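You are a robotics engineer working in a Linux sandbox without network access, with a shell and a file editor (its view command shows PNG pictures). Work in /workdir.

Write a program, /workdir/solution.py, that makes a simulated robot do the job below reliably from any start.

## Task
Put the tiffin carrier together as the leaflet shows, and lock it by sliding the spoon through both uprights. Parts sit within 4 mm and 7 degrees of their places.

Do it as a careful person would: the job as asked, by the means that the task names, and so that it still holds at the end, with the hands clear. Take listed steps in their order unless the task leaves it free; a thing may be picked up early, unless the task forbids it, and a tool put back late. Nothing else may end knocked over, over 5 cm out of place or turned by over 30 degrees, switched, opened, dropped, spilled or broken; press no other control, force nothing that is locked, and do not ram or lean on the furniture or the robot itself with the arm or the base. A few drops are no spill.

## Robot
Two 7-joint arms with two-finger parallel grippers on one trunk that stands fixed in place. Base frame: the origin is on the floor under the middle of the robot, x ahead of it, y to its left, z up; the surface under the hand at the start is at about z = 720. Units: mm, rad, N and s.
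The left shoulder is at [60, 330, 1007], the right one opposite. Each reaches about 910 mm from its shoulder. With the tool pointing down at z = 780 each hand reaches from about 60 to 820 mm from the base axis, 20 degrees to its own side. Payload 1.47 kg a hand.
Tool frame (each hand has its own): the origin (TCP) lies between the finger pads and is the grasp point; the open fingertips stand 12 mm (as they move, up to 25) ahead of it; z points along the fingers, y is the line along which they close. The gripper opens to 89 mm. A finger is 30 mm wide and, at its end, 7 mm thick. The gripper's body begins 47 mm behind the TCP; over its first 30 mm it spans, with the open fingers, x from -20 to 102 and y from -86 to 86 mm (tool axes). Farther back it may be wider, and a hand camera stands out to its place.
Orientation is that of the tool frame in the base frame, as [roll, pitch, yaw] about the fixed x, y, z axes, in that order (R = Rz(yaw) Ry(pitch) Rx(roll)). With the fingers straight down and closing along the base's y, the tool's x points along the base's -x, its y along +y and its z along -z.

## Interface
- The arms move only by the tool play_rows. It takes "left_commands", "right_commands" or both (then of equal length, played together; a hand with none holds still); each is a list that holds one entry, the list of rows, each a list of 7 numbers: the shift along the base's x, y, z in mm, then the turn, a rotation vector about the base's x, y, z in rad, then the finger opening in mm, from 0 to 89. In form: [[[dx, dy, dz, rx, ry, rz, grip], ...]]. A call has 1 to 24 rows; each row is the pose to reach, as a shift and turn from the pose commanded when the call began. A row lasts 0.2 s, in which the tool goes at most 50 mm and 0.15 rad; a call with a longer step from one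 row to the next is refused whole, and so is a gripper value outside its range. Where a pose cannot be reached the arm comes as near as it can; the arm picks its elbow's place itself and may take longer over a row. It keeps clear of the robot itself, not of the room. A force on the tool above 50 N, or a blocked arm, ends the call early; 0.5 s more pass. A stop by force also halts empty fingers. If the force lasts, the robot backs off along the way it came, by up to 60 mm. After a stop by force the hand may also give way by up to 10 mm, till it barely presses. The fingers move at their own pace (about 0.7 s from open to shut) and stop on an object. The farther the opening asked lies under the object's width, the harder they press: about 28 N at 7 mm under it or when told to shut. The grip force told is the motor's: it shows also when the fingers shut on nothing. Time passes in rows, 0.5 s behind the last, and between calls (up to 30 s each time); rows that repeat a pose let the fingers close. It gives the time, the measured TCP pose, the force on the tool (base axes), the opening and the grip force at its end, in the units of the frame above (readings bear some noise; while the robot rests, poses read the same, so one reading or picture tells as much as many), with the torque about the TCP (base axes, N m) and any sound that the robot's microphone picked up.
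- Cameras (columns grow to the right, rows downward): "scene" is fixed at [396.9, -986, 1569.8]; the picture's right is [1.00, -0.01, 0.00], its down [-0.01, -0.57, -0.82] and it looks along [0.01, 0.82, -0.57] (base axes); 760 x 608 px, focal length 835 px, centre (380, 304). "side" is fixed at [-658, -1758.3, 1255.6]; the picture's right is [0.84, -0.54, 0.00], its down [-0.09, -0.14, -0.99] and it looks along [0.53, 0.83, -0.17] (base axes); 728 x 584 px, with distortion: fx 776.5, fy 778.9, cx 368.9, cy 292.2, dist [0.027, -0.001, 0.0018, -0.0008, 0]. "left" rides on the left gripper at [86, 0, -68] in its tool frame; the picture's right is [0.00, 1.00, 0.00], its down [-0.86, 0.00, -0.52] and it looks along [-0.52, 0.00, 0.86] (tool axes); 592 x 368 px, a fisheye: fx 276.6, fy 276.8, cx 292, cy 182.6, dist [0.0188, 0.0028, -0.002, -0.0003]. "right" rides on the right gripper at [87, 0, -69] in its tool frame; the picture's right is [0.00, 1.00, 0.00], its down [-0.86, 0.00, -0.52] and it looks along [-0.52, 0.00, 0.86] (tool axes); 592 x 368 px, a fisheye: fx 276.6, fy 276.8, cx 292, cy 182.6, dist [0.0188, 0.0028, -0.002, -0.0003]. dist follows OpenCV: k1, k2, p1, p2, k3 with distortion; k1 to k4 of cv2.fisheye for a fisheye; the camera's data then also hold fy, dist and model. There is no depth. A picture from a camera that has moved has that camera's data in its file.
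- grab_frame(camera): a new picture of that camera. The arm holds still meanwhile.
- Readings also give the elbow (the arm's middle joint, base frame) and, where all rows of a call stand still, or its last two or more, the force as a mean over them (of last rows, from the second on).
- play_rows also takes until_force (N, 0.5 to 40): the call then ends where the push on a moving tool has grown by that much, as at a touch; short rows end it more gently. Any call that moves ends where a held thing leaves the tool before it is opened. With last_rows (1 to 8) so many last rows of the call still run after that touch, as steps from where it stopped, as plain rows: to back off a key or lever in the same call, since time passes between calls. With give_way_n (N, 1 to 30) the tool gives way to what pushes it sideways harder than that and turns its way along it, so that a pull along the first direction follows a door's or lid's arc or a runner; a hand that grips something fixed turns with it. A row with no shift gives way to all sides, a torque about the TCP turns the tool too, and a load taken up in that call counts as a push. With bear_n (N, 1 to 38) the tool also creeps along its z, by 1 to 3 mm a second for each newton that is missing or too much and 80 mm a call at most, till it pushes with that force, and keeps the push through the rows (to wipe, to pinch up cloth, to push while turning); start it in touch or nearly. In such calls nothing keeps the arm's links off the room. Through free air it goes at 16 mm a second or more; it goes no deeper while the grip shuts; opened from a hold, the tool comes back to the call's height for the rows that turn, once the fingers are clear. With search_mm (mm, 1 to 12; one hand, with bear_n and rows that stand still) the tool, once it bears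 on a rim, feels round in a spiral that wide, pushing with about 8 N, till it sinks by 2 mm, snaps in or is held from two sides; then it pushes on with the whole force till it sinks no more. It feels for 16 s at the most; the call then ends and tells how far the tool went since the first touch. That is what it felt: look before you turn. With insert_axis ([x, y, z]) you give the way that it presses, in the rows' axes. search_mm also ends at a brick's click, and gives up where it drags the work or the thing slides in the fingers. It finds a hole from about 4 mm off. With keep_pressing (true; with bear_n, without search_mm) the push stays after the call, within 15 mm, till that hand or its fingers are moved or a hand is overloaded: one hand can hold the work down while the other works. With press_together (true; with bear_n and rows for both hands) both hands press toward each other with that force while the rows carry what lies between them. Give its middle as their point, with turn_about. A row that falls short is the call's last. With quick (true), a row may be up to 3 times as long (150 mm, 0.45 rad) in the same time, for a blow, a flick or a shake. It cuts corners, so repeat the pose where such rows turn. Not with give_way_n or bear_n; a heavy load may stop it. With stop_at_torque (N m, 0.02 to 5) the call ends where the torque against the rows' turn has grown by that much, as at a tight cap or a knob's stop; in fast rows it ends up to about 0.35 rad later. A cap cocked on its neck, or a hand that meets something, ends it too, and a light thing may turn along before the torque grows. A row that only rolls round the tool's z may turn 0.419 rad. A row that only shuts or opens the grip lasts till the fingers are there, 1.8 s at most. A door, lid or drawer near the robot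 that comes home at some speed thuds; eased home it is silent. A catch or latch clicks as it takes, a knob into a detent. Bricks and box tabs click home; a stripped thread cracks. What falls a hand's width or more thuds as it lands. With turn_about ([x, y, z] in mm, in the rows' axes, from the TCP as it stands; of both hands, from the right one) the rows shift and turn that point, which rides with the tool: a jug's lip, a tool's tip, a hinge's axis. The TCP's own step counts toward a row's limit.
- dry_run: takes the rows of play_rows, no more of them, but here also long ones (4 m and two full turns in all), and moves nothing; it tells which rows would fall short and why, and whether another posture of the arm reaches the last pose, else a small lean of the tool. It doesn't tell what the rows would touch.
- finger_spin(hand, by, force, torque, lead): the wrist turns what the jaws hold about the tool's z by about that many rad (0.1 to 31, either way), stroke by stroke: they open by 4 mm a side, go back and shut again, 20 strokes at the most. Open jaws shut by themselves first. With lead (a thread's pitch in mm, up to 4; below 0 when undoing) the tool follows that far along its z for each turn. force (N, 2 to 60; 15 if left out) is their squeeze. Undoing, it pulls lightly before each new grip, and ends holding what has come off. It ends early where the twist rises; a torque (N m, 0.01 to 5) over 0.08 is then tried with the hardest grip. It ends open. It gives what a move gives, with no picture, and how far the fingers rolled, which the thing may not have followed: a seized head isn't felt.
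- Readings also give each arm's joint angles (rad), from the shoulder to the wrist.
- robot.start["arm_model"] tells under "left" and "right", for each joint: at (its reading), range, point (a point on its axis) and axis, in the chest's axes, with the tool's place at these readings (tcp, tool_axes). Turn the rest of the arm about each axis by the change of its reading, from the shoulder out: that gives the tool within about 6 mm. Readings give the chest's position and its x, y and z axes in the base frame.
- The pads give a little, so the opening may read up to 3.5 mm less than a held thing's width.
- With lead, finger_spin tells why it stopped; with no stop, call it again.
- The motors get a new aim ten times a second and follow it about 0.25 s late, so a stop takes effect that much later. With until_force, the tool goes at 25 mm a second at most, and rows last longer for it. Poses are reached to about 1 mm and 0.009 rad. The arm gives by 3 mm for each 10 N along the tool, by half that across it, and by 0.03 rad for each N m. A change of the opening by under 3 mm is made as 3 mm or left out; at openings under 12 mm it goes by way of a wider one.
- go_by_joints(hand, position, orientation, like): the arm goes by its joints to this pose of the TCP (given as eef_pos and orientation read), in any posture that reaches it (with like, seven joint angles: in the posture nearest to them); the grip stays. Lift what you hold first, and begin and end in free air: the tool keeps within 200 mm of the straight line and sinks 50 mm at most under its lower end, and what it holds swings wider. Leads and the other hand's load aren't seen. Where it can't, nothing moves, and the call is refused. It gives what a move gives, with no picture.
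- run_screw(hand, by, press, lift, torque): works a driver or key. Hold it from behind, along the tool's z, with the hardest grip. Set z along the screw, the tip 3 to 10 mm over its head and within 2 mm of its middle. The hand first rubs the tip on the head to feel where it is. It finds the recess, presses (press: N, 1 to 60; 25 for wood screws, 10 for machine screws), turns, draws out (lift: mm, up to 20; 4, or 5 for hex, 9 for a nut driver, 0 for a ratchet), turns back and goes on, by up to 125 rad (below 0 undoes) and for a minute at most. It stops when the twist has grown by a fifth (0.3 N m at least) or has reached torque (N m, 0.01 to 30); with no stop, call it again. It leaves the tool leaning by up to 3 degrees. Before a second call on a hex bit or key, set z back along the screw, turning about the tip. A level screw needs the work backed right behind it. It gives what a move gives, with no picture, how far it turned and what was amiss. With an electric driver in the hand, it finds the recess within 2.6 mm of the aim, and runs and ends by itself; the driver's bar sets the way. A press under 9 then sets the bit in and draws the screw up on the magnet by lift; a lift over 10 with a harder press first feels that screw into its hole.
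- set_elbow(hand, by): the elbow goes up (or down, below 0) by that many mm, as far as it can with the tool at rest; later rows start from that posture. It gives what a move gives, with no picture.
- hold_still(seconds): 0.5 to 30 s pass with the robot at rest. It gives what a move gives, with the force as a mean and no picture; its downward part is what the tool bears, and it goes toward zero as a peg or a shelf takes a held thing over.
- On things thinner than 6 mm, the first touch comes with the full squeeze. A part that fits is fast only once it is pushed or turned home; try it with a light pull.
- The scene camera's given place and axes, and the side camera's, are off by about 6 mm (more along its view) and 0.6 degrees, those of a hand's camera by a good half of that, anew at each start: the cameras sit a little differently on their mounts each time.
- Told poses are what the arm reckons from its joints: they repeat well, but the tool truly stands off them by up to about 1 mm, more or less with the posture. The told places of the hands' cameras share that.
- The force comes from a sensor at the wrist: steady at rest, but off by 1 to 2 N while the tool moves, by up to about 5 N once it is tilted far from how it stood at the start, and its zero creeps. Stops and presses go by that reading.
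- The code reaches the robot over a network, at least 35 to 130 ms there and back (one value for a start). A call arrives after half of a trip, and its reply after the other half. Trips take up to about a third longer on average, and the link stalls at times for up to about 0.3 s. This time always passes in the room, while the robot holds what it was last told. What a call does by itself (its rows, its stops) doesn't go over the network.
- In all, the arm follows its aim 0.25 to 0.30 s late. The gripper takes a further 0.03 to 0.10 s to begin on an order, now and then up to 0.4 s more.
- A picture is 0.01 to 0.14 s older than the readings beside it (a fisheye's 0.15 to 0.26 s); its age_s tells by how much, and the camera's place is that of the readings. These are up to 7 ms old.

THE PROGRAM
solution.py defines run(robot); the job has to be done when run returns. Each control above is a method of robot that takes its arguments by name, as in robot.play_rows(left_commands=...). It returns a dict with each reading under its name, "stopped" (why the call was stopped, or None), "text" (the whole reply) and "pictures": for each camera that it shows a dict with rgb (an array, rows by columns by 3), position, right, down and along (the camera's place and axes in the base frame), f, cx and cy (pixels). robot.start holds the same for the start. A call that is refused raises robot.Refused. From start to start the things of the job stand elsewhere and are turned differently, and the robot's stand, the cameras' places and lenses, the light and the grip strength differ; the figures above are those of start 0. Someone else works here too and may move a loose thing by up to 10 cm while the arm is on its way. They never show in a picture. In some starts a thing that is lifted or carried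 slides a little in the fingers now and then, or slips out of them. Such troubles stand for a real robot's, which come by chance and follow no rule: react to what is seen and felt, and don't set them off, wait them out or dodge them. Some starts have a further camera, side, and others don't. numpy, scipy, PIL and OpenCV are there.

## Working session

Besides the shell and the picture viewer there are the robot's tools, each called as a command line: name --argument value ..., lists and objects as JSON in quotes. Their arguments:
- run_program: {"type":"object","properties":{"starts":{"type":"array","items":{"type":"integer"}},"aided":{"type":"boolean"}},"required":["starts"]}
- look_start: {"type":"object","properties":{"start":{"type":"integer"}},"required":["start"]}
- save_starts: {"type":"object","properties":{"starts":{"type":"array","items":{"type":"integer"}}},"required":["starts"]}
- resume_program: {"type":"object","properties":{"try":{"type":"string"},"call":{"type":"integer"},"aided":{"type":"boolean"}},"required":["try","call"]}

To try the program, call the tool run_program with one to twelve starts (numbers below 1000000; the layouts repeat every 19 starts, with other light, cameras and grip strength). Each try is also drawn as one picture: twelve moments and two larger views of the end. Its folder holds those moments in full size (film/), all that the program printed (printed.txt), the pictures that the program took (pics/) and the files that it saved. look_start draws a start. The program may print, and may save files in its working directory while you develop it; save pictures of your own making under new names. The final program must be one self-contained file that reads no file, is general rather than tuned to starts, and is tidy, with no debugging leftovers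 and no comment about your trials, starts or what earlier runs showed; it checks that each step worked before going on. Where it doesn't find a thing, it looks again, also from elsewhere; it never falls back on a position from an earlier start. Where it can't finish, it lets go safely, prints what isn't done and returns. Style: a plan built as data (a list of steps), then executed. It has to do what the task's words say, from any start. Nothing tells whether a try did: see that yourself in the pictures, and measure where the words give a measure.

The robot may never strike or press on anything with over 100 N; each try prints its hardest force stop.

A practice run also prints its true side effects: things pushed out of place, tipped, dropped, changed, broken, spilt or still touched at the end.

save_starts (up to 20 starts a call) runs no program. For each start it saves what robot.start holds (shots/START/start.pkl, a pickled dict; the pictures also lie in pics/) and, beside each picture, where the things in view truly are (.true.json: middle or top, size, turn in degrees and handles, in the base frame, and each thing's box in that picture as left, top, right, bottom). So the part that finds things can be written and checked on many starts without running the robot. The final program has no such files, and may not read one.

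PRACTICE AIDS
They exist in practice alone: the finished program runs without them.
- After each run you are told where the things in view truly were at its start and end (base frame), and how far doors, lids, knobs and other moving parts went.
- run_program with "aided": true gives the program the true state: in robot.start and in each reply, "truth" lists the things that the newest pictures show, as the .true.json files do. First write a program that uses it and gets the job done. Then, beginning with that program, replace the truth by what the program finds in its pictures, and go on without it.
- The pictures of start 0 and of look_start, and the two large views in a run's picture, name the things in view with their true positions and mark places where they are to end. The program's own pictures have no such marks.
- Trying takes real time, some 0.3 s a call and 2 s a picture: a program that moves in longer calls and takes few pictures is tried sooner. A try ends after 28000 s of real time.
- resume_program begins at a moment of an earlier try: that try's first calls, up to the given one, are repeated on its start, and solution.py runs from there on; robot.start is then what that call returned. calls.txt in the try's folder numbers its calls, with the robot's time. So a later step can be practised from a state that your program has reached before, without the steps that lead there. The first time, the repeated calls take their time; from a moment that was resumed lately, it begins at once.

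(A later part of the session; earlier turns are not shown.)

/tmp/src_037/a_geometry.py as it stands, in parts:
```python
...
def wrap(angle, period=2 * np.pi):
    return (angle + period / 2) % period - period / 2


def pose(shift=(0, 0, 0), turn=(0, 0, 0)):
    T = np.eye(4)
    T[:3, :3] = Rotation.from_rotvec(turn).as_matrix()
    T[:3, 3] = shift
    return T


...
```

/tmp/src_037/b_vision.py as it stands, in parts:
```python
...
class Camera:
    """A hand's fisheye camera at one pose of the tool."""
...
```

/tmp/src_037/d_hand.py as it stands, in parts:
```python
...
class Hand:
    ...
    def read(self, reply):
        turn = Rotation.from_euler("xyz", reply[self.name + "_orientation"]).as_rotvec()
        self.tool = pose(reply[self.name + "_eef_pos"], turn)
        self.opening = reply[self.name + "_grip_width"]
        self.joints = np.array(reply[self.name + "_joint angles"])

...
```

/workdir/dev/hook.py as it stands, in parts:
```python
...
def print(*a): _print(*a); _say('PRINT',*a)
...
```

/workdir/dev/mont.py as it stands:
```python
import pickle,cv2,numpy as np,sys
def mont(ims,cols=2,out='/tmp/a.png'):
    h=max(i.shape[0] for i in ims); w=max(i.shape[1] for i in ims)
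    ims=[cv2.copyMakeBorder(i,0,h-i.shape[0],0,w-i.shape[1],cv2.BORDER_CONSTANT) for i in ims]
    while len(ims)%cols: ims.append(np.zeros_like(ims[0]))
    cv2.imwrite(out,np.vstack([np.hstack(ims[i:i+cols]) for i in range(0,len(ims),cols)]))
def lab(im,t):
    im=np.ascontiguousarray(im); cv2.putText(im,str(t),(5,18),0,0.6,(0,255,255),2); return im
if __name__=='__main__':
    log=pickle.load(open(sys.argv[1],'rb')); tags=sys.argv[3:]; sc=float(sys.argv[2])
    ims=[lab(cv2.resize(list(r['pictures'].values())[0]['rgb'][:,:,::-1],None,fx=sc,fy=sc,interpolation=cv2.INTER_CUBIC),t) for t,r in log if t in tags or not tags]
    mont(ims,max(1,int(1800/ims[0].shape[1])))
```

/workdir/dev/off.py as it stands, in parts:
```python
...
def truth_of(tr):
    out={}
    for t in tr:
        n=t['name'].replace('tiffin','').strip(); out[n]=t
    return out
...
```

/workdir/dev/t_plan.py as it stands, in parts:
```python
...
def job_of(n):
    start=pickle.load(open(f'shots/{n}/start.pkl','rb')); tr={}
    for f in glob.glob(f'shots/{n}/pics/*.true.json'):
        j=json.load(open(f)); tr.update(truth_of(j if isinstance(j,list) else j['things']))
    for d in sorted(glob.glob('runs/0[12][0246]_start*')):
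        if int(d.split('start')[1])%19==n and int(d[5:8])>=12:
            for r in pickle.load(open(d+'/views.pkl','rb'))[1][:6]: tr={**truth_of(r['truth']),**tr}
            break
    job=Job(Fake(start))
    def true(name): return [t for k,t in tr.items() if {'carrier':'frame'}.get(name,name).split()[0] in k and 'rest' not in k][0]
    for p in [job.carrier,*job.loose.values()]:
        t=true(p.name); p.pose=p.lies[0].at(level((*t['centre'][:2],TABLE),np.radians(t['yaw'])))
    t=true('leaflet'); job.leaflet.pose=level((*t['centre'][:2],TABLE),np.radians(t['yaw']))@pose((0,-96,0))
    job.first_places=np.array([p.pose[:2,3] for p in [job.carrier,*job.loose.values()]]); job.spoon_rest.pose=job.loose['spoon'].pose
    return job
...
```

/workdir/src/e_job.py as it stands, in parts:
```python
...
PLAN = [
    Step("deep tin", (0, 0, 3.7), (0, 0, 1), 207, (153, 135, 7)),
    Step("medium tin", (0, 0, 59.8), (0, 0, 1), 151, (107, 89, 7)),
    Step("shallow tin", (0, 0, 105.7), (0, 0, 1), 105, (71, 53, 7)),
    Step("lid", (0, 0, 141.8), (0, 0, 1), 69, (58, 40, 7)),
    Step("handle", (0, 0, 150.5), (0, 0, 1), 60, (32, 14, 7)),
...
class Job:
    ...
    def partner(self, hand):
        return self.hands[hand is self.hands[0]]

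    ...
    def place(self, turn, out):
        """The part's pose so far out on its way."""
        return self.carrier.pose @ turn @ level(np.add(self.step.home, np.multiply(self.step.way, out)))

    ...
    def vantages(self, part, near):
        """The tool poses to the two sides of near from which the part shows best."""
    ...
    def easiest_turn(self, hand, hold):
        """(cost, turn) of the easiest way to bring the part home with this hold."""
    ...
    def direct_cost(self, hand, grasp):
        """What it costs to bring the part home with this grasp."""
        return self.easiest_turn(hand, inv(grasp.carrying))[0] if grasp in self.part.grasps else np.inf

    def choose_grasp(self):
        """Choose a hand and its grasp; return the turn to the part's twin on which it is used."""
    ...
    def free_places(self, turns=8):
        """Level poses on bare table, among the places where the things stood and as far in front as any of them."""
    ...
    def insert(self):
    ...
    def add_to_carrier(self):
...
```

```bash
cd /workdir && sed -n 420,741p src/e_job.py
```

```text
        if part.shift(planned, part.pose) > MOVED:
            self.misses.clear()
            raise Setback(f"the {part.name} has moved")
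        hand.feel_to(raised(closing(), 50))
        hand.feel_to(raised(closing(), 2 + grasp.deeper / 3 if grasp.deeper else 0), touch=4)
        if not self.spot(part, self.look()) or gap(closing(), hand.tool) > 5 + grasp.deeper / 2:
            raise Setback(f"the {part.name} is not between the fingers")
        if grasp.deeper:
            hand.go(raised(closing(), 3))
            if not hand.go(drawn_back(closing(), -grasp.deeper), step=1, touch=3):
                hand.go(drawn_back(hand.aim, -1))
        else:
            hand.go(closing())
        return part.pose @ twin

    def pick_up(self, T):
        hand, part = self.hand, self.part
        hand.take(part, T)
        self.misses.clear()
        part.fallen = bool(part.profile) and hand.grasp in part.pickups and not part.face_up
        if not self.in_carrier(hand.load):
            self.draw_clear()
            hand.go(raised(hand.aim, 25), step=10)
        self.look(just_taken=True)

    def draw_clear(self):
        """Draw a load that is beside the carrier away from it, so that it catches nothing on its way up."""
        hand, carrier = self.hand, self.carrier
        load = inv(carrier.pose) @ hand.load
        points, away = apply(load, self.part.bulk), unit(load[:3, 3] * (1, 1, 0))
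        way_up = np.vstack([points + height * UP for height in range(10, 230, 6)])
        distance = next((d for d in range(0, 60, 10) if carrier.shape.clearance(way_up + d * away) > 6), 0)
        if distance:
            hand.go(pose(carrier.pose[:3, :3] @ (distance * away + 3 * UP)) @ hand.aim, touch=4)

    def drag(self):
        """Drag the part, on which the shut fingers are pressing, to a place with room to pick it up."""
        hand, part = self.hand, self.part
        shifts = [difference(T, part.pose)[:3] * (1, 1, 0) for T in self.free_places(1)]
        options = [(norm(shift) / 10 + hand.strain(pose(shift) @ hand.aim), shift)
                   for shift in shifts if norm(shift) > 30]
        least = min(self.room(part.pose), 8) - 0.5
        for _, shift in affordable(options, 300):
            way = [pose(share * shift) for share in np.linspace(0.1, 1, 10)]
            rooms, tools = [self.room(T @ part.pose) for T in way], [T @ hand.aim for T in way]
            if min(rooms) > least and rooms[-1] > 8 and self.crowding(hand, tools, hand.grasp) < np.inf:
                hand.go(tools[-1], touch=10)
                part.pose, part.fallen = way[-1] @ part.pose, True
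                break
        else:
            self.misses.update((hand, press) for press in part.presses)
        hand.go(raised(hand.aim, 35))

    def meet(self, offers):
        """Bring the load before the idle hand, in the air.

        An offer begins with a cost and that hand's tool pose in the load's frame; the hand halts short of
        that pose. Returns the offer that was taken, or None if the hands cannot meet.
        """
        hand, idle, grip = self.hand, self.idle, inv(self.hand.hold)
        options = [(offer[0] + self.edge_cost(T) + self.meeting_cost(T @ grip, T @ offer[1]), T, offer)
                   for offer in affordable(offers, 6) for T in MEETING_PLACES]
        for _, T, offer in affordable(options, 40):
            own, other = T @ grip, T @ offer[1]
            if not hand.can_follow([hand.aloft(hand.aim), own]):
                continue
            hand.travel(own)
            if idle.can_follow([drawn_back(other, 90), other]):
                idle.grip = 89
                idle.travel(drawn_back(other, 90))
                return offer
        return None

    def tell_side(self):
        """Show a flat load edge-on to the idle hand, to learn which of its sides is the upper one."""
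        hand, part = self.hand, self.part
        edge_on = [rolled(roll) @ pointing_down((BOWL_X - 20, 0, 20), 0) for roll in (-np.pi / 2, np.pi / 2)]
        if not self.meet([(0, tool) for tool in edge_on]):
            raise Stuck(f"the {part.name} cannot be shown to the other hand")
        views = self.look()
        upright, flipped = (fit(part.profile, hand.load @ rolled(roll), views[1:], self.blockers(part), SLID)
                            for roll in (0, np.pi))
        if flipped.merit > upright.merit:
            hand.hold = hand.hold @ rolled(np.pi)
        part.fallen = False
        self.idle.park()

    def hand_over(self):
        """Pass the load to the other hand. False if the hold does not allow that."""
        giver, taker, part = self.hand, self.idle, self.part
        body, offers = apply(inv(giver.hold), hand_shape(giver.grasp.opening, whole=True).bulk()), []
        for grasp, twin in itertools.product([*part.grasps, *part.pickups], part.twins(np.eye(4))):
            tool = drawn_back(twin @ grasp.closing, -grasp.deeper)
            if hand_shape(grasp.opening, whole=True).clearance(apply(inv(tool), body)) > 8:
                offers.append((grasp.cost + min(self.direct_cost(taker, grasp), DETOUR), tool, grasp, twin))
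        offer = self.meet(offers)
        if not offer:
            return False
        _, tool, taker.grasp, twin = offer
        taker.grip = taker.grasp.opening
        for distance in (45, 0):
            self.look()
            taker.feel_to(drawn_back(giver.load @ tool, distance), touch=4)
        taker.take(part, giver.load @ twin)
        self.hand = taker
        giver.release()
        self.withdraw()
        self.look(just_taken=True)
        return True

    def withdraw(self):
        """Take the idle hand away from the working one."""
        idle = self.idle
        if gap(idle.aim, self.hand.aim) < 150:
            idle.release()
            idle.go(idle.within_reach(drawn_back(idle.aim, 70)), step=10)
        idle.park()

    def approach(self):
        """Make sure of the carrier's place; return the turn to use and the pictures."""
        hand, carrier, expected = self.hand, self.carrier, self.carrier.pose
        turn = self.easiest_turn(hand, hand.hold)[1]
        views = self.study(carrier, self.place(turn, self.step.clear) @ inv(hand.hold))
        if not (self.spot(carrier, views[-1:], around(expected)) and self.spot(carrier, views)):
            self.find(carrier)
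        if gap(carrier.pose, expected) > 10:
            raise Setback("the carrier is not where it was")
        if self.done:
            self.check_top(views)
        cost, turn = self.easiest_turn(hand, hand.hold)
        if cost == np.inf:
            raise Setback(f"the {self.part.name} has slid too far to be brought home")
        return turn, views

    def thread(self):
        """Bring the load from stop to stop, looking at each and feeling its way between them."""
        hand, step = self.hand, self.step
        turn, views = self.approach()

        def tool(out):
            nesting = self.part.round_plan and out <= step.stops[-1]
            offset = self.carrier.pose[:3, :3] @ self.seat * nesting + step.hover * UP
            return pose(offset) @ self.place(turn, out) @ inv(hand.hold)

        def look_and_correct(out):
            latest = self.look()
            self.check_carrier(latest)
            if out >= step.stops[0]:
                views.append(latest[0])
                self.align(views)
            if np.abs(difference(tool(out), hand.aim) * (1, 1, 1, 100, 100, 100)).max() > 0.4:
                hand.feel_to(tool(out), step=2, touch=4)

        hand.travel(tool(step.clear))
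        hand.feel_to(tool(step.clear))
        if step.watched:
            self.post_watcher([tool(out) for out in np.linspace(0, step.clear, 4)])
        outward = self.place(turn, 0)[:3, :3] @ step.way
        for out, end in zip((step.clear, *step.stops), step.stops):
            look_and_correct(out)
            if out - end > 20:
                hand.feel_to(tool(end), touch=4)
                continue
            before = hand.force()
            if not hand.go(tool(end), step=1.5, touch=3) or (hand.force() - before) @ outward > 1.0:
                raise Setback(f"the {step.part} has met an upright")
        look_and_correct(step.stops[-1])

    def slide(self, end, **how):
        """Move the load along its way, from where it is, till it is that far out. False after a touch."""
        turn, out, _, _ = self.progress(self.hand.load)
        shift = self.place(turn, end)[:3, 3] - self.place(turn, out)[:3, 3]
        return self.hand.go(pose(shift) @ self.hand.aim, **how)

    def insert(self):
        hand, step = self.hand, self.step
        _, out, distance, angle = self.progress(hand.load)
        if not (-20 < out < step.stops[-2] + 2 and distance < 4 and angle < 0.09):
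            self.back_off()
            self.thread()
        end, allowance = (-4, 4.5) if step.seated else (0, 2.5)
        touched = not self.slide(end, step=1, touch=3)
        if touched and step.seated and 1.5 < self.way_left() < 8:
            self.slide(end, step=1, touch=8)
        if touched and self.way_left() > allowance:
            self.look()                 # the load may have slid since the last look
            if self.way_left() > allowance:
                raise Setback(f"the {step.part} has stopped {self.way_left():.0f} mm short")
        self.let_go(hand.load)

    def let_go(self, T):
        """Leave the load at T."""
        self.part.pose = T
        self.hand.release()
        self.hand.feel_to(raised(self.hand.aim, 35))

    def put_down(self, places):
        """Put the load down at one of these places, with room round it and near both hands. False if none will do."""
        hand, idle, grip, taken = self.hand, self.idle, inv(self.hand.hold), self.floor_plan()

        def drawback(T):
            room = min(norm(taken - T[:2, 3], axis=1).min(), self.part.length)
            strain = hand.strain(T @ grip) + min(idle.strain(idle.over(raised(T, 30), 0)), 15)
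            return strain + self.edge_cost(T) - room / 10

        cost, place = cheapest((cost + self.crowding(hand, [T @ grip], hand.grasp), T)
                               for cost, T in affordable([(drawback(T), T) for T in places], 80))
        if cost == np.inf:
            return False
        hand.travel(place @ grip)
        if hand.go(hand.within_reach(raised(place @ grip, 40)), touch=4):
            hand.go(raised(place @ grip, -30), step=1.5, touch=3)
        self.let_go(place)
        return True

    def set_aside(self):
        """Put the load down as it was laid out, within easy reach. False if the hold does not allow that."""
        return self.put_down([self.spoon_rest.pose] if self.part.lies[0].height else self.free_places())

    def get_rid(self):
        """Put the load down on bare table, however it sits in the fingers."""
        tools = [pointing_down(T[:3, 3] + 50 * UP, yaw_of(T)) for T in self.free_places()]
        if not self.put_down([tool @ self.hand.hold for tool in tools]):
            raise Stuck(f"there is no room to put the {self.part.name} down")
        self.part.fallen = True

    def put_away(self):
        if self.hand.held and (self.hand.awry or not self.set_aside()):
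            self.get_rid()

    def back_off(self):
        """Rise clear of everything, with the load if there is one."""
        hand = self.hand
        if not hand.held:
            hand.release()
        elif self.in_carrier(hand.load):
            with contextlib.suppress(OutOfReach):
                self.slide(self.step.clear, touch=10)
            if self.way_left() < self.step.stops[0] - 2:
                raise Setback(f"the {self.part.name} is caught in the carrier")
        with contextlib.suppress(OutOfReach):
            hand.go(hand.aloft(hand.aim))
        for hand in (self.idle, self.hand):
            with contextlib.suppress(OutOfReach):
                self.withdraw()
            if hand.cramped:
                hand.unwind()

    def take_stock(self):
        """See what has become of the part. True if it is home."""
        hand, part = self.hand, self.part
        self.back_off()
        if hand.held:
            try:
                self.look()
                return False
            except Setback:
                self.get_rid()
        self.find(part)
        part.fallen &= not self.in_carrier(part.pose)
        _, out, distance, angle = self.progress(part.pose)
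        return abs(out) < 2.8 and distance < 3.8 and angle < 0.09

    def advance(self):
        """Take the part and bring it home or, if the hold does not allow that, prepare a better one."""
        if not self.hand.held:
            found = self.reach_for()
            if self.hand.grasp in self.part.presses:
                return self.drag()
            self.pick_up(found)
        if self.part.fallen:
            self.tell_side()
        if self.hand.grasp in self.part.grasps and self.easiest_turn(self.hand, self.hand.hold)[0] < np.inf:
            self.insert()
        elif not (self.set_aside() or self.hand_over()):
            self.get_rid()

    def attempt(self, step):
        """Each attempt at a step but the first begins by checking what the one before has achieved."""
        self.step, self.part = step, self.loose[step.part]
        self.attempts[step.part] += 1
        if self.attempts[step.part] > ATTEMPTS:
            raise Stuck(f"the {step.part} would not go home")
        try:
            if self.attempts[step.part] > 1 and self.take_stock():
                self.add_to_carrier()
                print(f"The {step.part} is in place.")
            else:
                self.advance()
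        except Setback as setback:
            print(f"Setback: {setback}.")

    def add_to_carrier(self):
        part, carrier, height = self.loose.pop(self.step.part), self.carrier, self.step.home[2]
        self.done.append((part, carrier))
        if self.step.seated:
            self.seat = 0.7 * np.clip(apply(inv(carrier.pose), part.pose[:3, 3]), -2.3, 2.3) * (1, 1, 0)
            rim = [Lie(part.lies[0].lifted(height).plan[:1])]
            self.carrier = replace(carrier, shape=carrier.shape.joined(part.shape, self.seat + height * UP),
                                   lies=rim if part.round_plan else carrier.lies)

    def leave(self):
        """Put down what is still held and clear the hands."""
        self.hand = max(self.hands, key=lambda hand: (bool(hand.held), hand is self.hand))
        self.back_off()
        self.put_away()
        self.hand.park()


def run(robot):
    job = Job(robot)
    try:
        job.survey()
        while len(job.done) < len(PLAN):
            job.attempt(PLAN[len(job.done)])
    except (Stuck, Setback, robot.Refused) as reason:
        print(f"Stopping: {reason}. Not done: {', '.join(step.part for step in PLAN[len(job.done):])}.")
    for _ in range(3):
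        try:
            return job.leave()
        except (Stuck, Setback, robot.Refused) as reason:
            print(f"The hands are not clear: {reason}.")
```

```bash
cd /workdir && cat src/d_hand.py; cat dev/hook.py; cat dev/build.sh
```

```text
# ---------------------------------------------------------------- the hands

LONGEST_REACH = 648.0                   # from the shoulder to the wrist
FOREARM_RADIUS = 48.0
EASY_POSTURE = np.array([-0.2, -0.3, 0.0, 2.05, 0.0, 1.4, -1.0])      # joint angles, with the hand over the table


def robot_front(points):
    """The x ahead of which these points of a load are clear of the trunk and, higher up, of the upper arms."""
    return 185 + np.interp(np.abs(points[:, 1]), (170, 260), (0, 70)) * np.interp(points[:, 2], (870, 940), (0, 1))


class Hand:
    """One arm: its readings, its camera's mount, its load and its moves."""

    def __init__(self, robot, name):
        self.robot, self.name = robot, name
        self.side = 1 if name == "left" else -1
        self.model, self.chest = robot.start["arm_model"][name], pose(robot.start["chest position"])
        self.shoulder = apply(self.chest, np.array(self.model["point"][0]))
        self.read(robot.start)
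        self.aim, self.grip = self.tool, self.opening       # as last commanded
        self.held, self.hold = None, None                   # the load and its pose in the tool frame
        self.cant = 0.0                                     # a flat load's roll, which the hold leaves out
        self.grasp = None                                   # the one in use
        self.cramped = False                                # whether the arm's posture has hindered a move
        self.lens = robot.start["pictures"][name]
        axes = np.column_stack([self.lens[axis] for axis in ("right", "down", "along")])
        self.told_mount = self.mount = inv(self.tool) @ pose(self.lens["position"], rotvec(axes))
        self.rest = pointing_down((300, self.side * 540 + 20, 1060), -self.side * 1.4)

    def read(self, reply):
        turn = Rotation.from_euler("xyz", reply[self.name + "_orientation"]).as_rotvec()
        self.tool = pose(reply[self.name + "_eef_pos"], turn)
        self.opening = reply[self.name + "_grip_width"]
        self.joints = np.array(reply[self.name + "_joint angles"])

    @property
    def load(self):
        """The pose of what is held."""
        return self.tool @ self.hold

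    @property
    def awry(self):
        """Whether the load has turned over between the fingers."""
        return bool(self.held) and self.opening < self.grasp.width[0]

    @property
    def parked(self):
        return gap(self.aim, self.rest) < 20

    def picture(self):
        return View(self, self.robot.grab_frame(camera=self.name)["pictures"][self.name]["rgb"])

    def bearing(self, T):
        return np.arctan2(*(T[:2, 3] - self.shoulder[:2])[::-1])

    def over(self, T, roll):
        """The tool pointing down at T, with the wrist rolled that far from its middle."""
        return pointing_down(T[:3, 3], self.bearing(T) + roll)

    def short_of_stop(self, T, start):
        """T, turned if need be so that the wrist can get there from start without rolling right round."""
        roll = wrap(yaw_of(start) - self.bearing(start)) + self.bearing(start) - self.bearing(T)
        return nudged(T, np.r_[np.zeros(5), np.clip(roll, -3, 3) - roll])

    def tool_at(self, joints):
        """Roughly where these joint angles put the tool."""
        T, model = self.chest, self.model
        for turn, point, axis in zip(joints - model["at"], np.array(model["point"]), np.array(model["axis"])):
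            T = T @ pose(point, turn * axis) @ pose(-point)
        return T @ pose(model["tcp"], rotvec(np.transpose(model["tool_axes"])))

    def wrist(self, T):
        back = T[:3, 3] - 247 * T[:3, 2]
        out = back - self.shoulder
        return back - 76 * unit(out - (out @ T[:3, 2]) * T[:3, 2])

    def forearm(self, T):
        """Points of the forearm's axis next to the wrist, as low as they can be."""
        wrist = self.wrist(T)
        return wrist + np.outer((0, 50, 100), unit(self.shoulder - wrist))

    def strain(self, T):
        """How awkward a tool pose is for this arm; infinite if out of reach. An empty hand plans with a margin."""
        reach = norm(self.wrist(T) - self.shoulder)
        if not 135 < reach < LONGEST_REACH - (0 if self.held else 2.5):
            return np.inf
        roll = abs(wrap(yaw_of(T) - self.bearing(T)))
        return (max(reach - 590, 0) / 30) ** 2 + (max(230 - reach, 0) / 40) ** 2 + (max(roll - 2.3, 0) / 0.4) ** 2

    def footprint(self, tools):
        """Points of the floor plan that the arm passes over at these tool poses."""
        joints = [(self.shoulder, self.wrist(T), T[:3, 3]) for T in tools]
        return np.vstack([np.linspace(a, b, 10)[:, :2] for chain in joints for a, b in zip(chain, chain[1:])])

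    def route(self, waypoints, step, turn_step):
        """Tool poses along straight lines through the waypoints; the wrist rolls the way that is free."""
        here, roll, poses = self.aim, self.side * self.joints[6], []
        for there in waypoints:
            yaws = np.array([yaw_of(here), yaw_of(there)])
            tilts = [rotvec(inv(pointing_down((0, 0, 0), yaw)) @ T) for yaw, T in zip(yaws, (here, there))]
            roll += wrap(yaws[0] - self.bearing(here) - roll)
            new_roll = roll + wrap(yaws[1] - self.bearing(there) - roll)
            if abs(new_roll) > np.pi and abs(wrap(yaws[1] - yaws[0])) + gap(here, there) / 300 > 0.6:
                new_roll = wrap(new_roll)
            turn = new_roll + self.bearing(there) - roll - self.bearing(here)
            count = int(max(1, np.ceil(gap(here, there) / step),
                            np.ceil((abs(turn) + norm(tilts[1] - tilts[0])) / turn_step)))
            for share in np.arange(1, count + 1) / count:
                position = here[:3, 3] + share * (there[:3, 3] - here[:3, 3])
                tilt = tilts[0] + share * (tilts[1] - tilts[0])
                poses.append(pointing_down(position, yaws[0] + share * turn) @ pose(turn=tilt))
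            here, roll = there, new_roll
        return poses

    def commands(self, poses):
        rows, turn = [], np.zeros(3)
        for T in poses:
            step = difference(T, self.aim)
            turn = min(step[3:], step[3:] - 2 * np.pi * unit(step[3:]), key=lambda option: norm(option - turn))
            rows.append([float(value) for value in (*step[:3], *turn, self.grip)])
        return {self.name + "_commands": [rows]}

    def can_follow(self, waypoints):
        try:
            reply = self.robot.dry_run(**self.commands(self.route(waypoints, 2000, 1.5)[:24]))
        except self.robot.Refused:
            return False
        self.cramped |= "at its end" in reply["text"]
        return "would fall short" not in reply["text"]

    def play(self, poses, **options):
        """Play up to 24 rows. True if they ran to their end, False after a touch."""
        try:
            reply = self.robot.play_rows(**self.commands(poses), **options)
        except self.robot.Refused as reason:
            raise Setback(f"the {self.name} arm has refused a move ({reason})")
        was_awry = self.awry
        self.read(reply)
        stop = reply["stopped"] or ""
        short = "out of reach" in reply["text"]
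        self.cramped |= short and "stretched" not in reply["text"]
        if stop or short:
            self.aim = self.tool
        else:                           # take up any drift beyond the motors' own coarseness
            error, coarseness = difference(self.tool, poses[-1]), np.repeat([0.6, 0.005], 3)
            self.aim = nudged(poses[-1], error - np.clip(error, -coarseness, coarseness))
        if self.held and ("left the tool" in stop or self.opening < min(self.grasp.width[0], 1.5)):
            part, self.held = self.held, None
            part.pose, part.fallen = part.lies[0].at(level((*self.load[:2, 3], TABLE), yaw_of(self.load))), True
            raise Setback(f"the {part.name} has left the fingers")
        if self.awry and not was_awry:
            raise Setback(f"the {self.held.name} has turned over in the fingers")
        if short:
            raise OutOfReach(f"the {self.name} arm has fallen short")
        if stop and "as was asked" not in stop:
            raise Setback(f"the {self.name} arm was stopped ({stop})")
        return not stop

    def follow(self, poses, touch=None):
        """Play these rows and come to rest. With touch (N), False if something was in the way."""
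        poses, options = poses + poses[-1:] * 3, {"until_force": touch} if touch else {}
        return all(self.play(poses[i:i + 22], **options) for i in range(0, len(poses), 22))

    def go(self, T, step=None, touch=None):
        step = step or (5 if touch else 25)
        return self.follow(self.route([T], step, min(step / 150, 0.11)), touch)

    def feel_to(self, T, step=None, touch=6.0):
        """Move where the way should be free, stopping at the first touch."""
        if not self.go(T, step=step, touch=touch):
            raise Setback(f"something is in the {self.name} hand's way")

    def aloft(self, T):
        """T at a height where the hand and its load clear everything on the table."""
        hanging = T[2, 3] - self.held.lowest(T @ self.hold) if self.held else 0
        if self.awry:
            hanging = self.held.length
        return self.within_reach(at_height(T, max(T[2, 3], TABLE + max(294, UPRIGHT_TOP + 34 + hanging))))

    def within_reach(self, T):
        """T, drawn toward the shoulder if it is too far out, or pushed ahead if the load is too near the robot."""
        inward = np.r_[unit(self.shoulder[:2] - T[:2, 3]), 0]
        while norm(self.wrist(T) - self.shoulder) > LONGEST_REACH - 2 and norm(self.shoulder[:2] - T[:2, 3]) > 300:
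            T = pose(2 * inward) @ T
        load = apply(T @ self.hold, self.held.bulk) if self.held else np.zeros((0, 3))
        return pose(((robot_front(load) - load[:, 0]).max(initial=0), 0, 0)) @ T

    def travel(self, T):
        """Go up and across to above T."""
        pace = (35, 0.11) if self.held else (42, 0.14)
        rows = [self.within_reach(row) for row in self.route([self.aloft(self.aim), self.aloft(T)], *pace)]
        self.follow(self.route(rows, 48, 0.145))

        self.grip = opening
        self.play([self.aim] * 2)

    def take(self, part, T):
        """Close the fingers on the part, which is at T."""
        grasp = self.grasp
        self.set_grip(0)
        if not grasp.width[0] < self.opening < grasp.width[1]:
            raise Setback(f"the {self.name} fingers have not closed on the {part.name}")
        self.held, self.hold, self.cant = part, inv(grasp.carrying) @ grasp.closing @ inv(self.tool) @ T, 0.0

    def note_hold(self, T):
        """The load has been seen at T."""
        self.hold = seen = inv(self.tool) @ T
        if self.held.profile:
            self.hold = unrolled(seen) @ rolled(np.pi * (seen[2, 2] < 0))
            self.cant = rotvec(inv(self.hold) @ seen)[0]

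    def release(self):
        self.held = None
        if self.grasp and self.grip < self.grasp.opening:
            self.set_grip(self.grasp.opening)

    def force(self):
        return np.array(self.robot.hold_still(seconds=0.5)[self.name + "_wrist_force"])

    def park(self):
        if not self.parked:
            self.travel(self.rest)

    def unwind(self):
        """Go by the joints, in small steps, to a posture that leaves them all room."""
        count = int(np.abs(EASY_POSTURE - self.joints).max() / 0.2) + 1
        for joints in np.linspace(self.joints, EASY_POSTURE, count + 1)[1:]:
            T = self.aloft(self.tool_at(joints))
            angles = Rotation.from_matrix(T[:3, :3]).as_euler("xyz")
            with contextlib.suppress(self.robot.Refused):
                self.read(self.robot.go_by_joints(hand=self.name, position=T[:3, 3].tolist(),
                                                  orientation=angles.tolist(), like=joints.tolist()))
        self.aim, self.cramped = self.tool, False


# ======== debug hook (dev builds only)
import pickle as _pk, time as _tm, traceback as _tb, base64 as _b64, zlib as _z
_LOG=[]; _S={'t':0,'job':None,'truth':None,'n':0,'rel':None,'ck':{}}
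_RESUME=None
def _f(a,n=1): return '['+' '.join('%.*f'%(n,v) for v in a)+']'
def _say(*a): _LOG.append(('say','%d %.0fs '%(_S['n'],_S['t'])+' '.join(map(str,a))))
_print=print
def print(*a): _print(*a); _say('PRINT',*a)
_DZ={'leaflet':133,'spoon':-1.6,'lid':13,'handle':36.3,'carrier':99,'deep tin':31,'medium tin':26,'shallow tin':21}
def _true(name):
    key={'carrier':'frame'}.get(name,name).split()[0]
    for t in _S['truth'] or []:
        if key in t['name']: return t
def _err(part,T):
    t=_true(part.name)
    if not t: return ''
    c=apply(T,np.array([0,96*(part.name=='leaflet'),_DZ[part.name]]))
    return 'err %s yaw %.1f tilt %.1f/%s'%(_f(c-t['centre']),np.degrees(wrap(yaw_of(T)-np.radians(t['yaw']),part.period or 1e-9)),np.degrees(tilt_of(T)),t['tilt'])
class _Robot:
    def __init__(s,r,start): s.r=r; s.start=start; s.Refused=r.Refused
    def __getattr__(s,n):
        def call(**k):
            _S['n']+=1
            try: r=getattr(s.r,n)(**k)
            except s.Refused as e: _say('REFUSED',n,e); raise
            _S['t']=r.get('time',_S['t'])
            if r.get('truth'): _S['truth']=r.get('truth')
            if n=='go_by_joints': _say('joints',r[k['hand']+'_joint angles'])
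            if n=='dry_run' and 'short' in r['text']: _say('dry',r['text'][:200])
            if n in('play_rows','hold_still'):
                j=_S['job']; h=[x for x in ('left','right') if x+'_commands' in k]; h=h[0] if h else j.hand.name
                extra=[l[:90] for l in r['text'].split('\n') if l and not l.startswith(('time','left_','right_','chest','left joints','head pan','right joints','stopped in row','truth'))]
                if r['stopped'] or extra or n=='hold_still': _say(n,(r['stopped'] or '')[:70],extra,_f(r[h+'_eef_pos']),'F',_f(r[h+'_wrist_force'],2),'w',r[h+'_grip_width'])
                t=j.part and r.get('truth') and _true(j.part.name)
                if t:
                    T=pose(r[h+'_eef_pos'],Rotation.from_euler('xyz',r[h+'_orientation']).as_rotvec())
                    held=j.hand and j.hand.held
                    rel=np.r_[apply(inv(T),np.array(t['centre'])) if held else t['centre'],np.degrees(wrap(np.radians(t['yaw'])-(yaw_of(T) if held else 0))),t['tilt']]
                    if _S['rel'] is None or np.abs(rel-_S['rel']).max()>1.9:
                        _S['rel']=rel; _say('   TRUE',j.part.name,'in tool' if held else 'at',_f(rel),t['foot_top_z'],'tool',_f(T[:3,3],0),'w',r[h+'_grip_width'])
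            return r
        return call
_picture=Hand.picture
def _pic(s):
    v=_picture(s); j=_S['job']; v.index=sum(e[0]=='view' for e in _LOG)
    _LOG.append(('view',dict(i=v.index,hand=s.name,tool=v.tool,mount=s.mount,opening=s.opening,held=s.held and s.held.name,hold=s.hold,truth=_S['truth'],jpg=cv2.imencode('.png',v.rgb)[1],loose={k:p.pose for k,p in j.loose.items()},carrier=j.carrier.pose)))
    return v
Hand.picture=_pic
_fit=fit
def fit(shape,start,views,*a,**k):
    f=_fit(shape,start,views,*a,**k); _S.setdefault('fits',[]).append(f); return f
def _ff(f): return '%.2f%s%d'%(f.merit,_f(f.confirmed/(f.shown+3),2),f.seen)
def _wrap(name,after):
    old=getattr(Job,name)
    def new(s,*a,**k):
        _S['fits']=[]; _S['hold']=s.hand.hold
        try: r=old(s,*a,**k)
        except Setback:
            _say(name,'raised',[_ff(f) for f in _S['fits'][-4:]]); raise
        after(s,r,*a,**k); return r
    setattr(Job,name,new)
def _best(): return ' '.join(_ff(f) for f in sorted(_S['fits'],key=lambda f:-f.merit)[:2])
_wrap('spot',lambda s,r,p,views,region=None:_say('spot',p.name,[v.index for v in views],r,' '.join('%d:'%(100*h)+_ff(f) for h,f in (_S['cands'] if region else [])),'last',_ff(_S['fits'][-1]) if _S['fits'] else '',*((_f(p.pose[:3,3]),'%.1f'%np.degrees(yaw_of(p.pose)),_err(p,p.pose)) if p.pose is not None else ())))
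_wrap('measure_hold',lambda s,r,v,j:_say('hold',[w.index for w in v],s.hand.held.name,'kept',_ff(_S['fits'][0]),'slid',_ff(max(_S['fits'][1:],key=lambda f:f.merit)),'NEW' if s.hand.hold is not _S['hold'] else '',_f(s.hand.hold[:3,3]),_f(np.degrees(rotvec(pose(turn=(np.pi,0,0))@s.hand.hold))),'cant %.0f'%np.degrees(s.hand.cant),'w',s.hand.opening,_err(s.hand.held,s.hand.load)))
_wrap('align',lambda s,r,views:_say('align',_best(),_f(s.carrier.pose[:2,3]),'%.1f'%np.degrees(yaw_of(s.carrier.pose)),_err(s.carrier,s.carrier.pose)))
_wrap('check_carrier',lambda s,r,v:_say('check',[w.index for w in v],_best(),_f(difference(_S['fits'][-1].pose,s.carrier.pose)[:2])))
_wrap('post_watcher',lambda s,r,t:_say('watcher',_f(s.idle.aim[:3,3]),'%.0f'%np.degrees(yaw_of(s.idle.aim)),_best(),_S['fits'] and _f(difference(_S['fits'][-1].pose,s.carrier.pose)*(1,1,1,57,57,57))))
def _truly(s):
    t,c=_true(s.part.name),_true('carrier')
    return 'TRULY %s yaw %.0f tilt %s'%(_f(apply(inv(level(np.array(c['centre'])-99*UP,np.radians(c['yaw']))),np.array(t['centre'])-_DZ[s.part.name]*UP)),np.degrees(wrap(np.radians(t['yaw']-c['yaw']),np.pi)),t['tilt']) if t and c else ''
_wrap('take_stock',lambda s,r:s.hand.held or _say('home',s.part.name,r,_f(s.progress(s.part.pose)[1:],2),_truly(s)))
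_wrap('choose_grasp',lambda s,r:_say('=== grasp',s.part.name,s.hand.name,_f(s.hand.grasp.closing[:3,3]),_f(s.hand.grasp.closing[:3,2],2),_f(s.hand.grasp.closing[:3,0],2),'twin %.0f'%np.degrees(yaw_of(r))))
_wrap('meet',lambda s,r,o:_say('=== meet',r is not None,*[(h.name,_f(h.tool[:3,3],0),'z',_f(h.tool[:3,2],2),'x',_f(h.tool[:3,0],2)) for h in (s.hand,s.idle)]))
_wrap('tell_side',lambda s,r:_say('=== side',[_ff(f) for f in _S['fits'][-2:]],_err(s.part,s.hand.load)))
_wrap('hand_over',lambda s,r:_say('=== handed over',r,s.hand.name,_err(s.part,s.hand.load)))
_wrap('rests_on_bowl',lambda s,r,p,v:_say('=== face up',r,_best(),'rim %.1f'%(apply(_S['fits'][-1].pose,np.array([BOWL_X,0,0]))[2]-720),_err(p,p.pose)))
_wrap('drag',lambda s,r:_say('=== dragged to',_f(s.part.pose[:3,3]),_err(s.part,s.part.pose)))
_wrap('put_down',lambda s,r,p:_say('=== put down',r,_f(s.part.pose[:3,3])))
_unwind=Hand.unwind
def _unwound(s): _say('=== unwind',s.name); _unwind(s); _say('=== unwound',_f(s.tool[:3,3]))
Hand.unwind=_unwound
_cand=Job.search
def _cands(s,*a): _S['cands']=_cand(s,*a); return _S['cands']
Job.search=_cands
_let=Job.let_go
def _let_go(s,T): _say('let go',_f((inv(s.carrier.pose)@s.hand.load)[:3,3]),_truly(s)); _let(s,T)
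Job.let_go=_let_go
_carry=Job.attempt
def _carry_out(s,step):
    if s.step is step and s.attempts[step.part]: return _carry(s,step)
    _S['ck'][step.part]=dict(n=_S['n'],hands=[{k:getattr(h,k) for k in ('mount','aim','grip','tool','opening','joints')} for h in s.hands],hand=s.hands.index(s.hand),loose={k:p.pose for k,p in s.loose.items()},carrier=s.carrier.pose,first=s.first_places,rest=s.spoon_rest.pose,seat=s.seat,leaflet=s.leaflet.pose)
    _say('######## STEP',step.part); _carry(s,step)
Job.attempt=_carry_out
_init=Job.__init__
def _new(s,r): _init(s,r); _S['job']=s
Job.__init__=_new
_run=run
def run(robot):
    start=robot.start
    if _RESUME:
        start,name,ck=_pk.loads(_z.decompress(_b64.b64decode(_RESUME))); _S['n']=ck['n']
        def survey(s):
            for h,d in zip(s.hands,ck['hands']):
                h.__dict__.update(d)
                if 'aim' not in d: h.read(robot.start); h.aim,h.grip=h.tool,h.opening
            for k,T in ck['loose'].items(): s.loose[k].pose=T
            s.hand=s.hands[ck['hand']]; s.carrier.pose=ck['carrier']; s.first_places=ck['first'] if 'rest' in ck else np.array([T[:2,3] for T in ck['first'].values()]); s.spoon_rest.pose=ck['rest'] if 'rest' in ck else ck['first']['spoon']; s.seat=ck.get('seat',np.zeros(3))
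        done=PLAN[:[st.part for st in PLAN].index(name)]
        def survey2(s):
            for st in done: s.step=st; s.carrier.pose=s.loose[st.part].pose=np.eye(4); s.add_to_carrier()
            survey(s); s.leaflet.pose=ck.get('leaflet')
            if ck.get('fallen'): s.loose[name].fallen=True; s.attempts[name]=1; s.step=None
        Job.survey=survey2
    t0=_tm.process_time()
    try: _run(_Robot(robot,start))
    except Exception: print(_tb.format_exc())
    finally:
        _say('cpu %.0f'%(_tm.process_time()-t0))
        open('log.txt','w').write('\n'.join(e[1] for e in _LOG if e[0]=='say')+'\n')
        _pk.dump(({k:v for k,v in start.items()},[e[1] for e in _LOG if e[0]=='view']),open('views.pkl','wb'))
        _pk.dump(_S['ck'],open('ck.pkl','wb'))
#!/bin/bash
# build.sh [extra files...]
cd /workdir; cat src/*.py "$@" > solution.py
```

```bash
cd /workdir && cat dev/off.py | head -40; cat > dev/t_edge.py <<'EOF'
# where loads are carried, with and without the edge cost
import sys; sys.path.insert(0,'/workdir/dev')
from t_plan import *
edge_cost=Job.edge_cost
for n in map(int,sys.argv[1:] or range(19)):
    lines=[]
    for mode in (0,1):
        Job.edge_cost=edge_cost if mode else (lambda s,T:0)
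        job=job_of(n); edge=job.spoon_rest.pose[0,3]-350; out=[]
        for st in PLAN:
            job.step,job.part=st,job.loose[st.part]; p=job.part
            try:
                tw=job.choose_grasp(); h=job.hand; g=h.grasp
                if job.direct_cost(h,g)==np.inf: h=job.hand=job.partner(h); g=h.grasp=p.grasps[0]
                h.held,h.hold=p,inv(g.carrying); h.opening=5
                turn=job.easiest_turn(h,h.hold)[1]
                vs=job.vantages(job.carrier,job.place(turn,st.clear)@inv(h.hold))
                cams=[Camera(h,v).pose[:2,3]-job.carrier.pose[:2,3] for v in vs]
                ang=abs(np.degrees(wrap(np.arctan2(*cams[0][::-1])-np.arctan2(*cams[1][::-1]))))
                out.append('%s %3d/%3d° f%d'%(st.part[:3],min((v@h.hold)[0,3]-edge for v in vs),ang,len(job.free_places(1))))
                h.held=None
            except Exception as e: out.append('ERR '+str(e)[:20])
            job.add_to_carrier()
        print(n,mode,'car %d front %d'%(job.carrier.pose[0,3]-edge,job.first_places[:,0].min()-edge),' | '.join(out),flush=True)
EOF
timeout 550 python dev/t_edge.py
```

```text
import sys,pickle,glob,time
sys.path.insert(0,'/workdir/dev')
src=''.join(open(f).read() for f in sorted(glob.glob('/workdir/src/*.py')))
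open('/tmp/sol_all.py','w').write(src)
sys.path.insert(0,'/tmp')
from sol_all import *
from mont import mont,lab
np.set_printoptions(precision=2,suppress=True,linewidth=160)
class Fake:
    class Refused(Exception): pass
    def __init__(s,start): s.start=start
def truth_of(tr):
    out={}
    for t in tr:
        n=t['name'].replace('tiffin','').strip(); out[n]=t
    return out
def load_survey(n):
    start,log=pickle.load(open(f'/workdir/runs/008_start{n}/survey.pkl','rb'))
    rb=Fake(start); hands={k:Hand(rb,k) for k in ('left','right')}; views={'left':[],'right':[]}
    for k,tool,rgb,op in log:
        h=hands[k]; h.tool=tool; h.opening=op; views[k].append(View(h,rgb))
    return start,hands,views
def draw(view,items,sc=2,blockers=None):
    im=cv2.resize(view.rgb[:,:,::-1],None,fx=sc,fy=sc,interpolation=cv2.INTER_CUBIC).copy()
    for shape,T in items:
        p,_,w,key=shape.outline(apply(inv(T),view.pose[:3,3])); p=apply(T,p)
        if not len(p): continue
        s=view.sees(p,blockers(view) if blockers else ())
        for (u,v),k in zip(view.project(p[s]),key[s]):
            x,y=int(round((u+.5)*sc-.5)),int(round((v+.5)*sc-.5))
            im[y:y+1+(sc>2),x:x+1+(sc>2)]=(255,0,255) if k else (255,255,0)
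    return im
0 0 car 218 front 118 dee  32/131° f42 | med  32/131° f42 | sha  32/131° f88 | lid  51/137° f139 | han  50/155° f176 | spo  44/114° f175
0 1 car 218 front 118 dee 135/ 81° f42 | med 116/105° f42 | sha 116/ 92° f88 | lid 149/119° f139 | han 144/138° f176 | spo 158/ 77° f175
1 0 car 221 front 141 dee 173/137° f35 | med 173/ 95° f48 | sha 173/137° f78 | lid  85/136° f82 | han  95/155° f129 | spo 175/108° f129
1 1 car 221 front 141 dee 173/137° f35 | med 173/ 91° f48 | sha 173/137° f78 | lid 144/137° f82 | han 224/112° f129 | spo 238/ 79° f129Traceback (most recent call last):
  File "/workdir/dev/t_edge.py", line 9, in <module>
    job=job_of(n); edge=job.spoon_rest.pose[0,3]-350; out=[]
  File "/workdir/dev/t_plan.py", line 11, in job_of
    for r in pickle.load(open(d+'/views.pkl','rb'))[1][:6]: tr={**truth_of(r['truth']),**tr}
                         ~~~~^^^^^^^^^^^^^^^^^^^^^
FileNotFoundError: [Errno 2] No such file or directory: 'runs/016_start116/views.pkl'
```

```bash
cd /workdir && sed -i "s#for d in sorted(glob.glob('runs/0\[12\]\[0246\]_start\*')):#for d in sorted(f[:-10] for f in glob.glob('runs/0[123][01246]_start*/views.pkl')):#" dev/t_plan.py && sed -i "s#if int(d.split('start')\[1\])%19==n and int(d\[5:8\])>=12:#if int(d.split('start')[1])%19==n and int(d[5:8]) in (21,22,26,31):#" dev/t_plan.py && timeout 570 python dev/t_edge.py $(seq 2 18); df -h /workdir | tail -1
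```

```text
2 0 car 152 front 137 dee  56/ 82° f98 | med  56/ 98° f131 | sha  81/149° f160 | lid  81/119° f196 | han  37/148° f236 | spo  32/110° f237
2 1 car 152 front 137 dee  56/100° f98 | med  56/111° f131 | sha 129/137° f160 | lid  81/119° f196 | han 113/ 98° f236 | spo 112/ 86° f237
3 0 car 158 front 158 dee 124/118° f79 | med  69/131° f119 | sha  73/151° f160 | lid  57/149° f271 | han  71/144° f280 | spo  83/109° f282
3 1 car 158 front 158 dee 162/ 98° f79 | med 147/112° f119 | sha 138/ 96° f160 | lid 147/105° f271 | han 193/ 80° f280 | spo 153/ 43° f282
4 0 car 217 front 136 dee  58/ 98° f44 | med  56/128° f62 | sha  56/130° f101 | lid  57/154° f145 | han  50/155° f179 | spo  46/113° f178
4 1 car 217 front 136 dee 122/ 81° f44 | med 110/103° f62 | sha 110/ 92° f101 | lid  99/150° f145 | han 147/137° f179 | spo 156/ 77° f178
5 0 car 168 front 109 dee  56/ 77° f42 | med  92/ 96° f72 | sha 117/155° f114 | lid  57/145° f153 | han 101/160° f201 | spo  60/ 95° f200
5 1 car 168 front 109 dee 105/106° f42 | med 105/118° f72 | sha 191/137° f114 | lid 101/137° f153 | han 151/137° f201 | spo 116/ 77° f200
/dev/vda        252G  7.1G   75G   9% /Traceback (most recent call last):
  File "/workdir/dev/t_edge.py", line 9, in <module>
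    job=job_of(n); edge=job.spoon_rest.pose[0,3]-350; out=[]
  File "/workdir/dev/t_plan.py", line 17, in job_of
    t=true('leaflet'); job.leaflet.pose=level((*t['centre'][:2],TABLE),np.radians(t['yaw']))@pose((0,-96,0))
  File "/workdir/dev/t_plan.py", line 14, in true
    def true(name): return [t for k,t in tr.items() if {'carrier':'frame'}.get(name,name).split()[0] in k and 'rest' not in k][0]
                           ~~~~~~~~~~~~~~~~~~~~~~~~~~~~~~~~~~~~~~~~~~~~~~~~~~~~~~~~~~~~~~~~~~~~~~~~~~~~~~~~~~~~~~~~~~~~~~~~~~~^^^
IndexError: list index out of range
```

```bash
cd /workdir && python - <<'EOF'
s=open('dev/t_plan.py').read()
s=s.replace("[1][:6]: tr={**truth_of(r['truth']),**tr}\n            break","[1][:6]: tr={**truth_of(r['truth']),**tr}\n            if any('leaflet' in k for k in tr): break")
s=s.replace("    t=true('leaflet'); job.leaflet","    if any('leaflet' in k for k in tr): t=true('leaflet'); job.leaflet")
open('dev/t_plan.py','w').write(s)
EOF
timeout 570 python dev/t_edge.py $(seq 6 18)
```

```text
6 0 car 160 front 126 dee 117/136° f60 | med 156/ 13° f112 | sha -20/149° f126 | lid  14/155° f168 | han  14/155° f256 | spo 100/113° f258
6 1 car 160 front 126 dee 117/136° f60 | med 185/  2° f112 | sha 101/112° f126 | lid  48/149° f168 | han 170/ 98° f256 | spo 168/ 86° f258
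7 0 car 244 front 99 dee  27/137° f104 | med 226/137° f109 | sha 226/137° f130 | lid  77/155° f201 | han  77/156° f240 | spo  64/150° f238
7 1 car 244 front 99 dee 146/ 80° f104 | med 226/137° f109 | sha 226/137° f130 | lid 126/150° f201 | han 176/138° f240 | spo 163/132° f238
8 0 car 102 front 94 dee  71/ 98° f78 | med  71/ 87° f85 | sha  71/ 98° f121 | lid  75/102° f184 | han  73/122° f221 | spo 165/114° f222
8 1 car 102 front 94 dee  71/ 94° f78 | med  71/ 83° f85 | sha  71/ 83° f121 | lid  75/ 84° f184 | han 166/ 91° f221 | spo 165/114° f222
9 0 car 277 front 133 dee 268/ 67° f100 | med 268/130° f110 | sha 218/ 73° f127 | lid 133/118° f155 | han 117/101° f178 | spo 117/ 86° f180
9 1 car 277 front 133 dee 268/ 67° f100 | med 268/130° f110 | sha 268/ 60° f127 | lid 250/118° f155 | han 217/ 74° f178 | spo 217/ 63° f180
10 0 car 147 front 117 dee  96/137° f5 | med  96/137° f7 | sha  96/137° f38 | lid  62/155° f89 | han  62/155° f132 | spo 231/148° f132
10 1 car 147 front 117 dee  96/105° f5 | med  96/ 94° f7 | sha  96/118° f38 | lid 120/118° f89 | han 190/ 94° f132 | spo 231/148° f132
11 0 car 177 front 167 dee -20/137° f38 | med -20/135° f44 | sha -20/137° f63 | lid  20/155° f106 | han  20/155° f125 | spo   9/103° f126
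11 1 car 177 front 167 dee 132/ 99° f38 | med 132/ 98° f44 | sha  95/110° f63 | lid  59/150° f106 | han 172/ 98° f125 | spo 125/ 71° f126
12 0 car 174 front 139 dee   6/103° f49 | med   6/130° f71 | sha   6/144° f106 | lid  46/119° f151 | han   6/155° f167 | spo  44/113° f169
12 1 car 174 front 139 dee  91/ 98° f49 | med  72/103° f71 | sha  72/109° f106 | lid 161/119° f151 | han 140/ 98° f167 | spo 139/ 87° f169
13 0 car 262 front 100 dee  49/137° f106 | med  49/137° f102 | sha  49/137° f120 | lid  98/137° f173 | han  95/152° f194 | spo  88/123° f193
13 1 car 262 front 100 dee 190/ 80° f106 | med 165/ 92° f102 | sha 165/ 92° f120 | lid 197/118° f173 | han 166/123° f194 | spo 179/ 96° f193
14 0 car 142 front 94 dee  97/105° f74 | med  62/108° f110 | sha  94/137° f118 | lid  43/150° f204 | han  45/146° f223 | spo 120/113° f225
14 1 car 142 front 94 dee 147/ 98° f74 | med 122/107° f110 | sha  94/137° f118 | lid  76/135° f204 | han 147/113° f223 | spo 172/131° f225
15 0 car 124 front 124 dee  56/ 86° f82 | med  56/ 84° f97 | sha  56/ 74° f108 | lid  57/128° f173 | han  55/119° f253 | spo  57/ 68° f252
15 1 car 124 front 124 dee  73/ 98° f82 | med  56/102° f97 | sha  56/ 92° f108 | lid  57/128° f173 | han 115/ 98° f253 | spo  57/ 68° f252
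16 0 car 235 front 169 dee 194/137° f30 | med 194/130° f40 | sha 194/137° f67 | lid  83/155° f77 | han  83/155° f115 | spo 138/108° f115
16 1 car 235 front 169 dee 194/137° f30 | med 194/130° f40 | sha 194/137° f67 | lid 120/149° f77 | han 238/ 98° f115 | spo 225/ 79° f115
17 0 car 172 front 122 dee 127/138° f51 | med  90/101° f45 | sha 127/138° f68 | lid  62/150° f89 | han  65/148° f91 | spo 120/113° f91
17 1 car 172 front 122 dee 127/138° f51 | med 133/107° f45 | sha 127/138° f68 | lid  62/150° f89 | han 154/113° f91 | spo 184/ 86° f91
18 0 car 256 front 108 dee 205/137° f88 | med 276/136° f112 | sha 205/137° f146 | lid 175/108° f172 | han 184/155° f236 | spo 300/113° f236
18 1 car 256 front 108 dee 205/137° f88 | med 276/136° f112 | sha 205/137° f146 | lid 175/108° f172 | han 184/155° f236 | spo 300/113° f236
```

```bash
cd /workdir && awk 'length>120{print FILENAME": "FNR}' src/*.py; rm -rf /tmp/src_038; cp -r src /tmp/src_038; dev/build.sh dev/hook.py && python -c "import ast;ast.parse(open('solution.py').read())"
```

```text
(no output)
```

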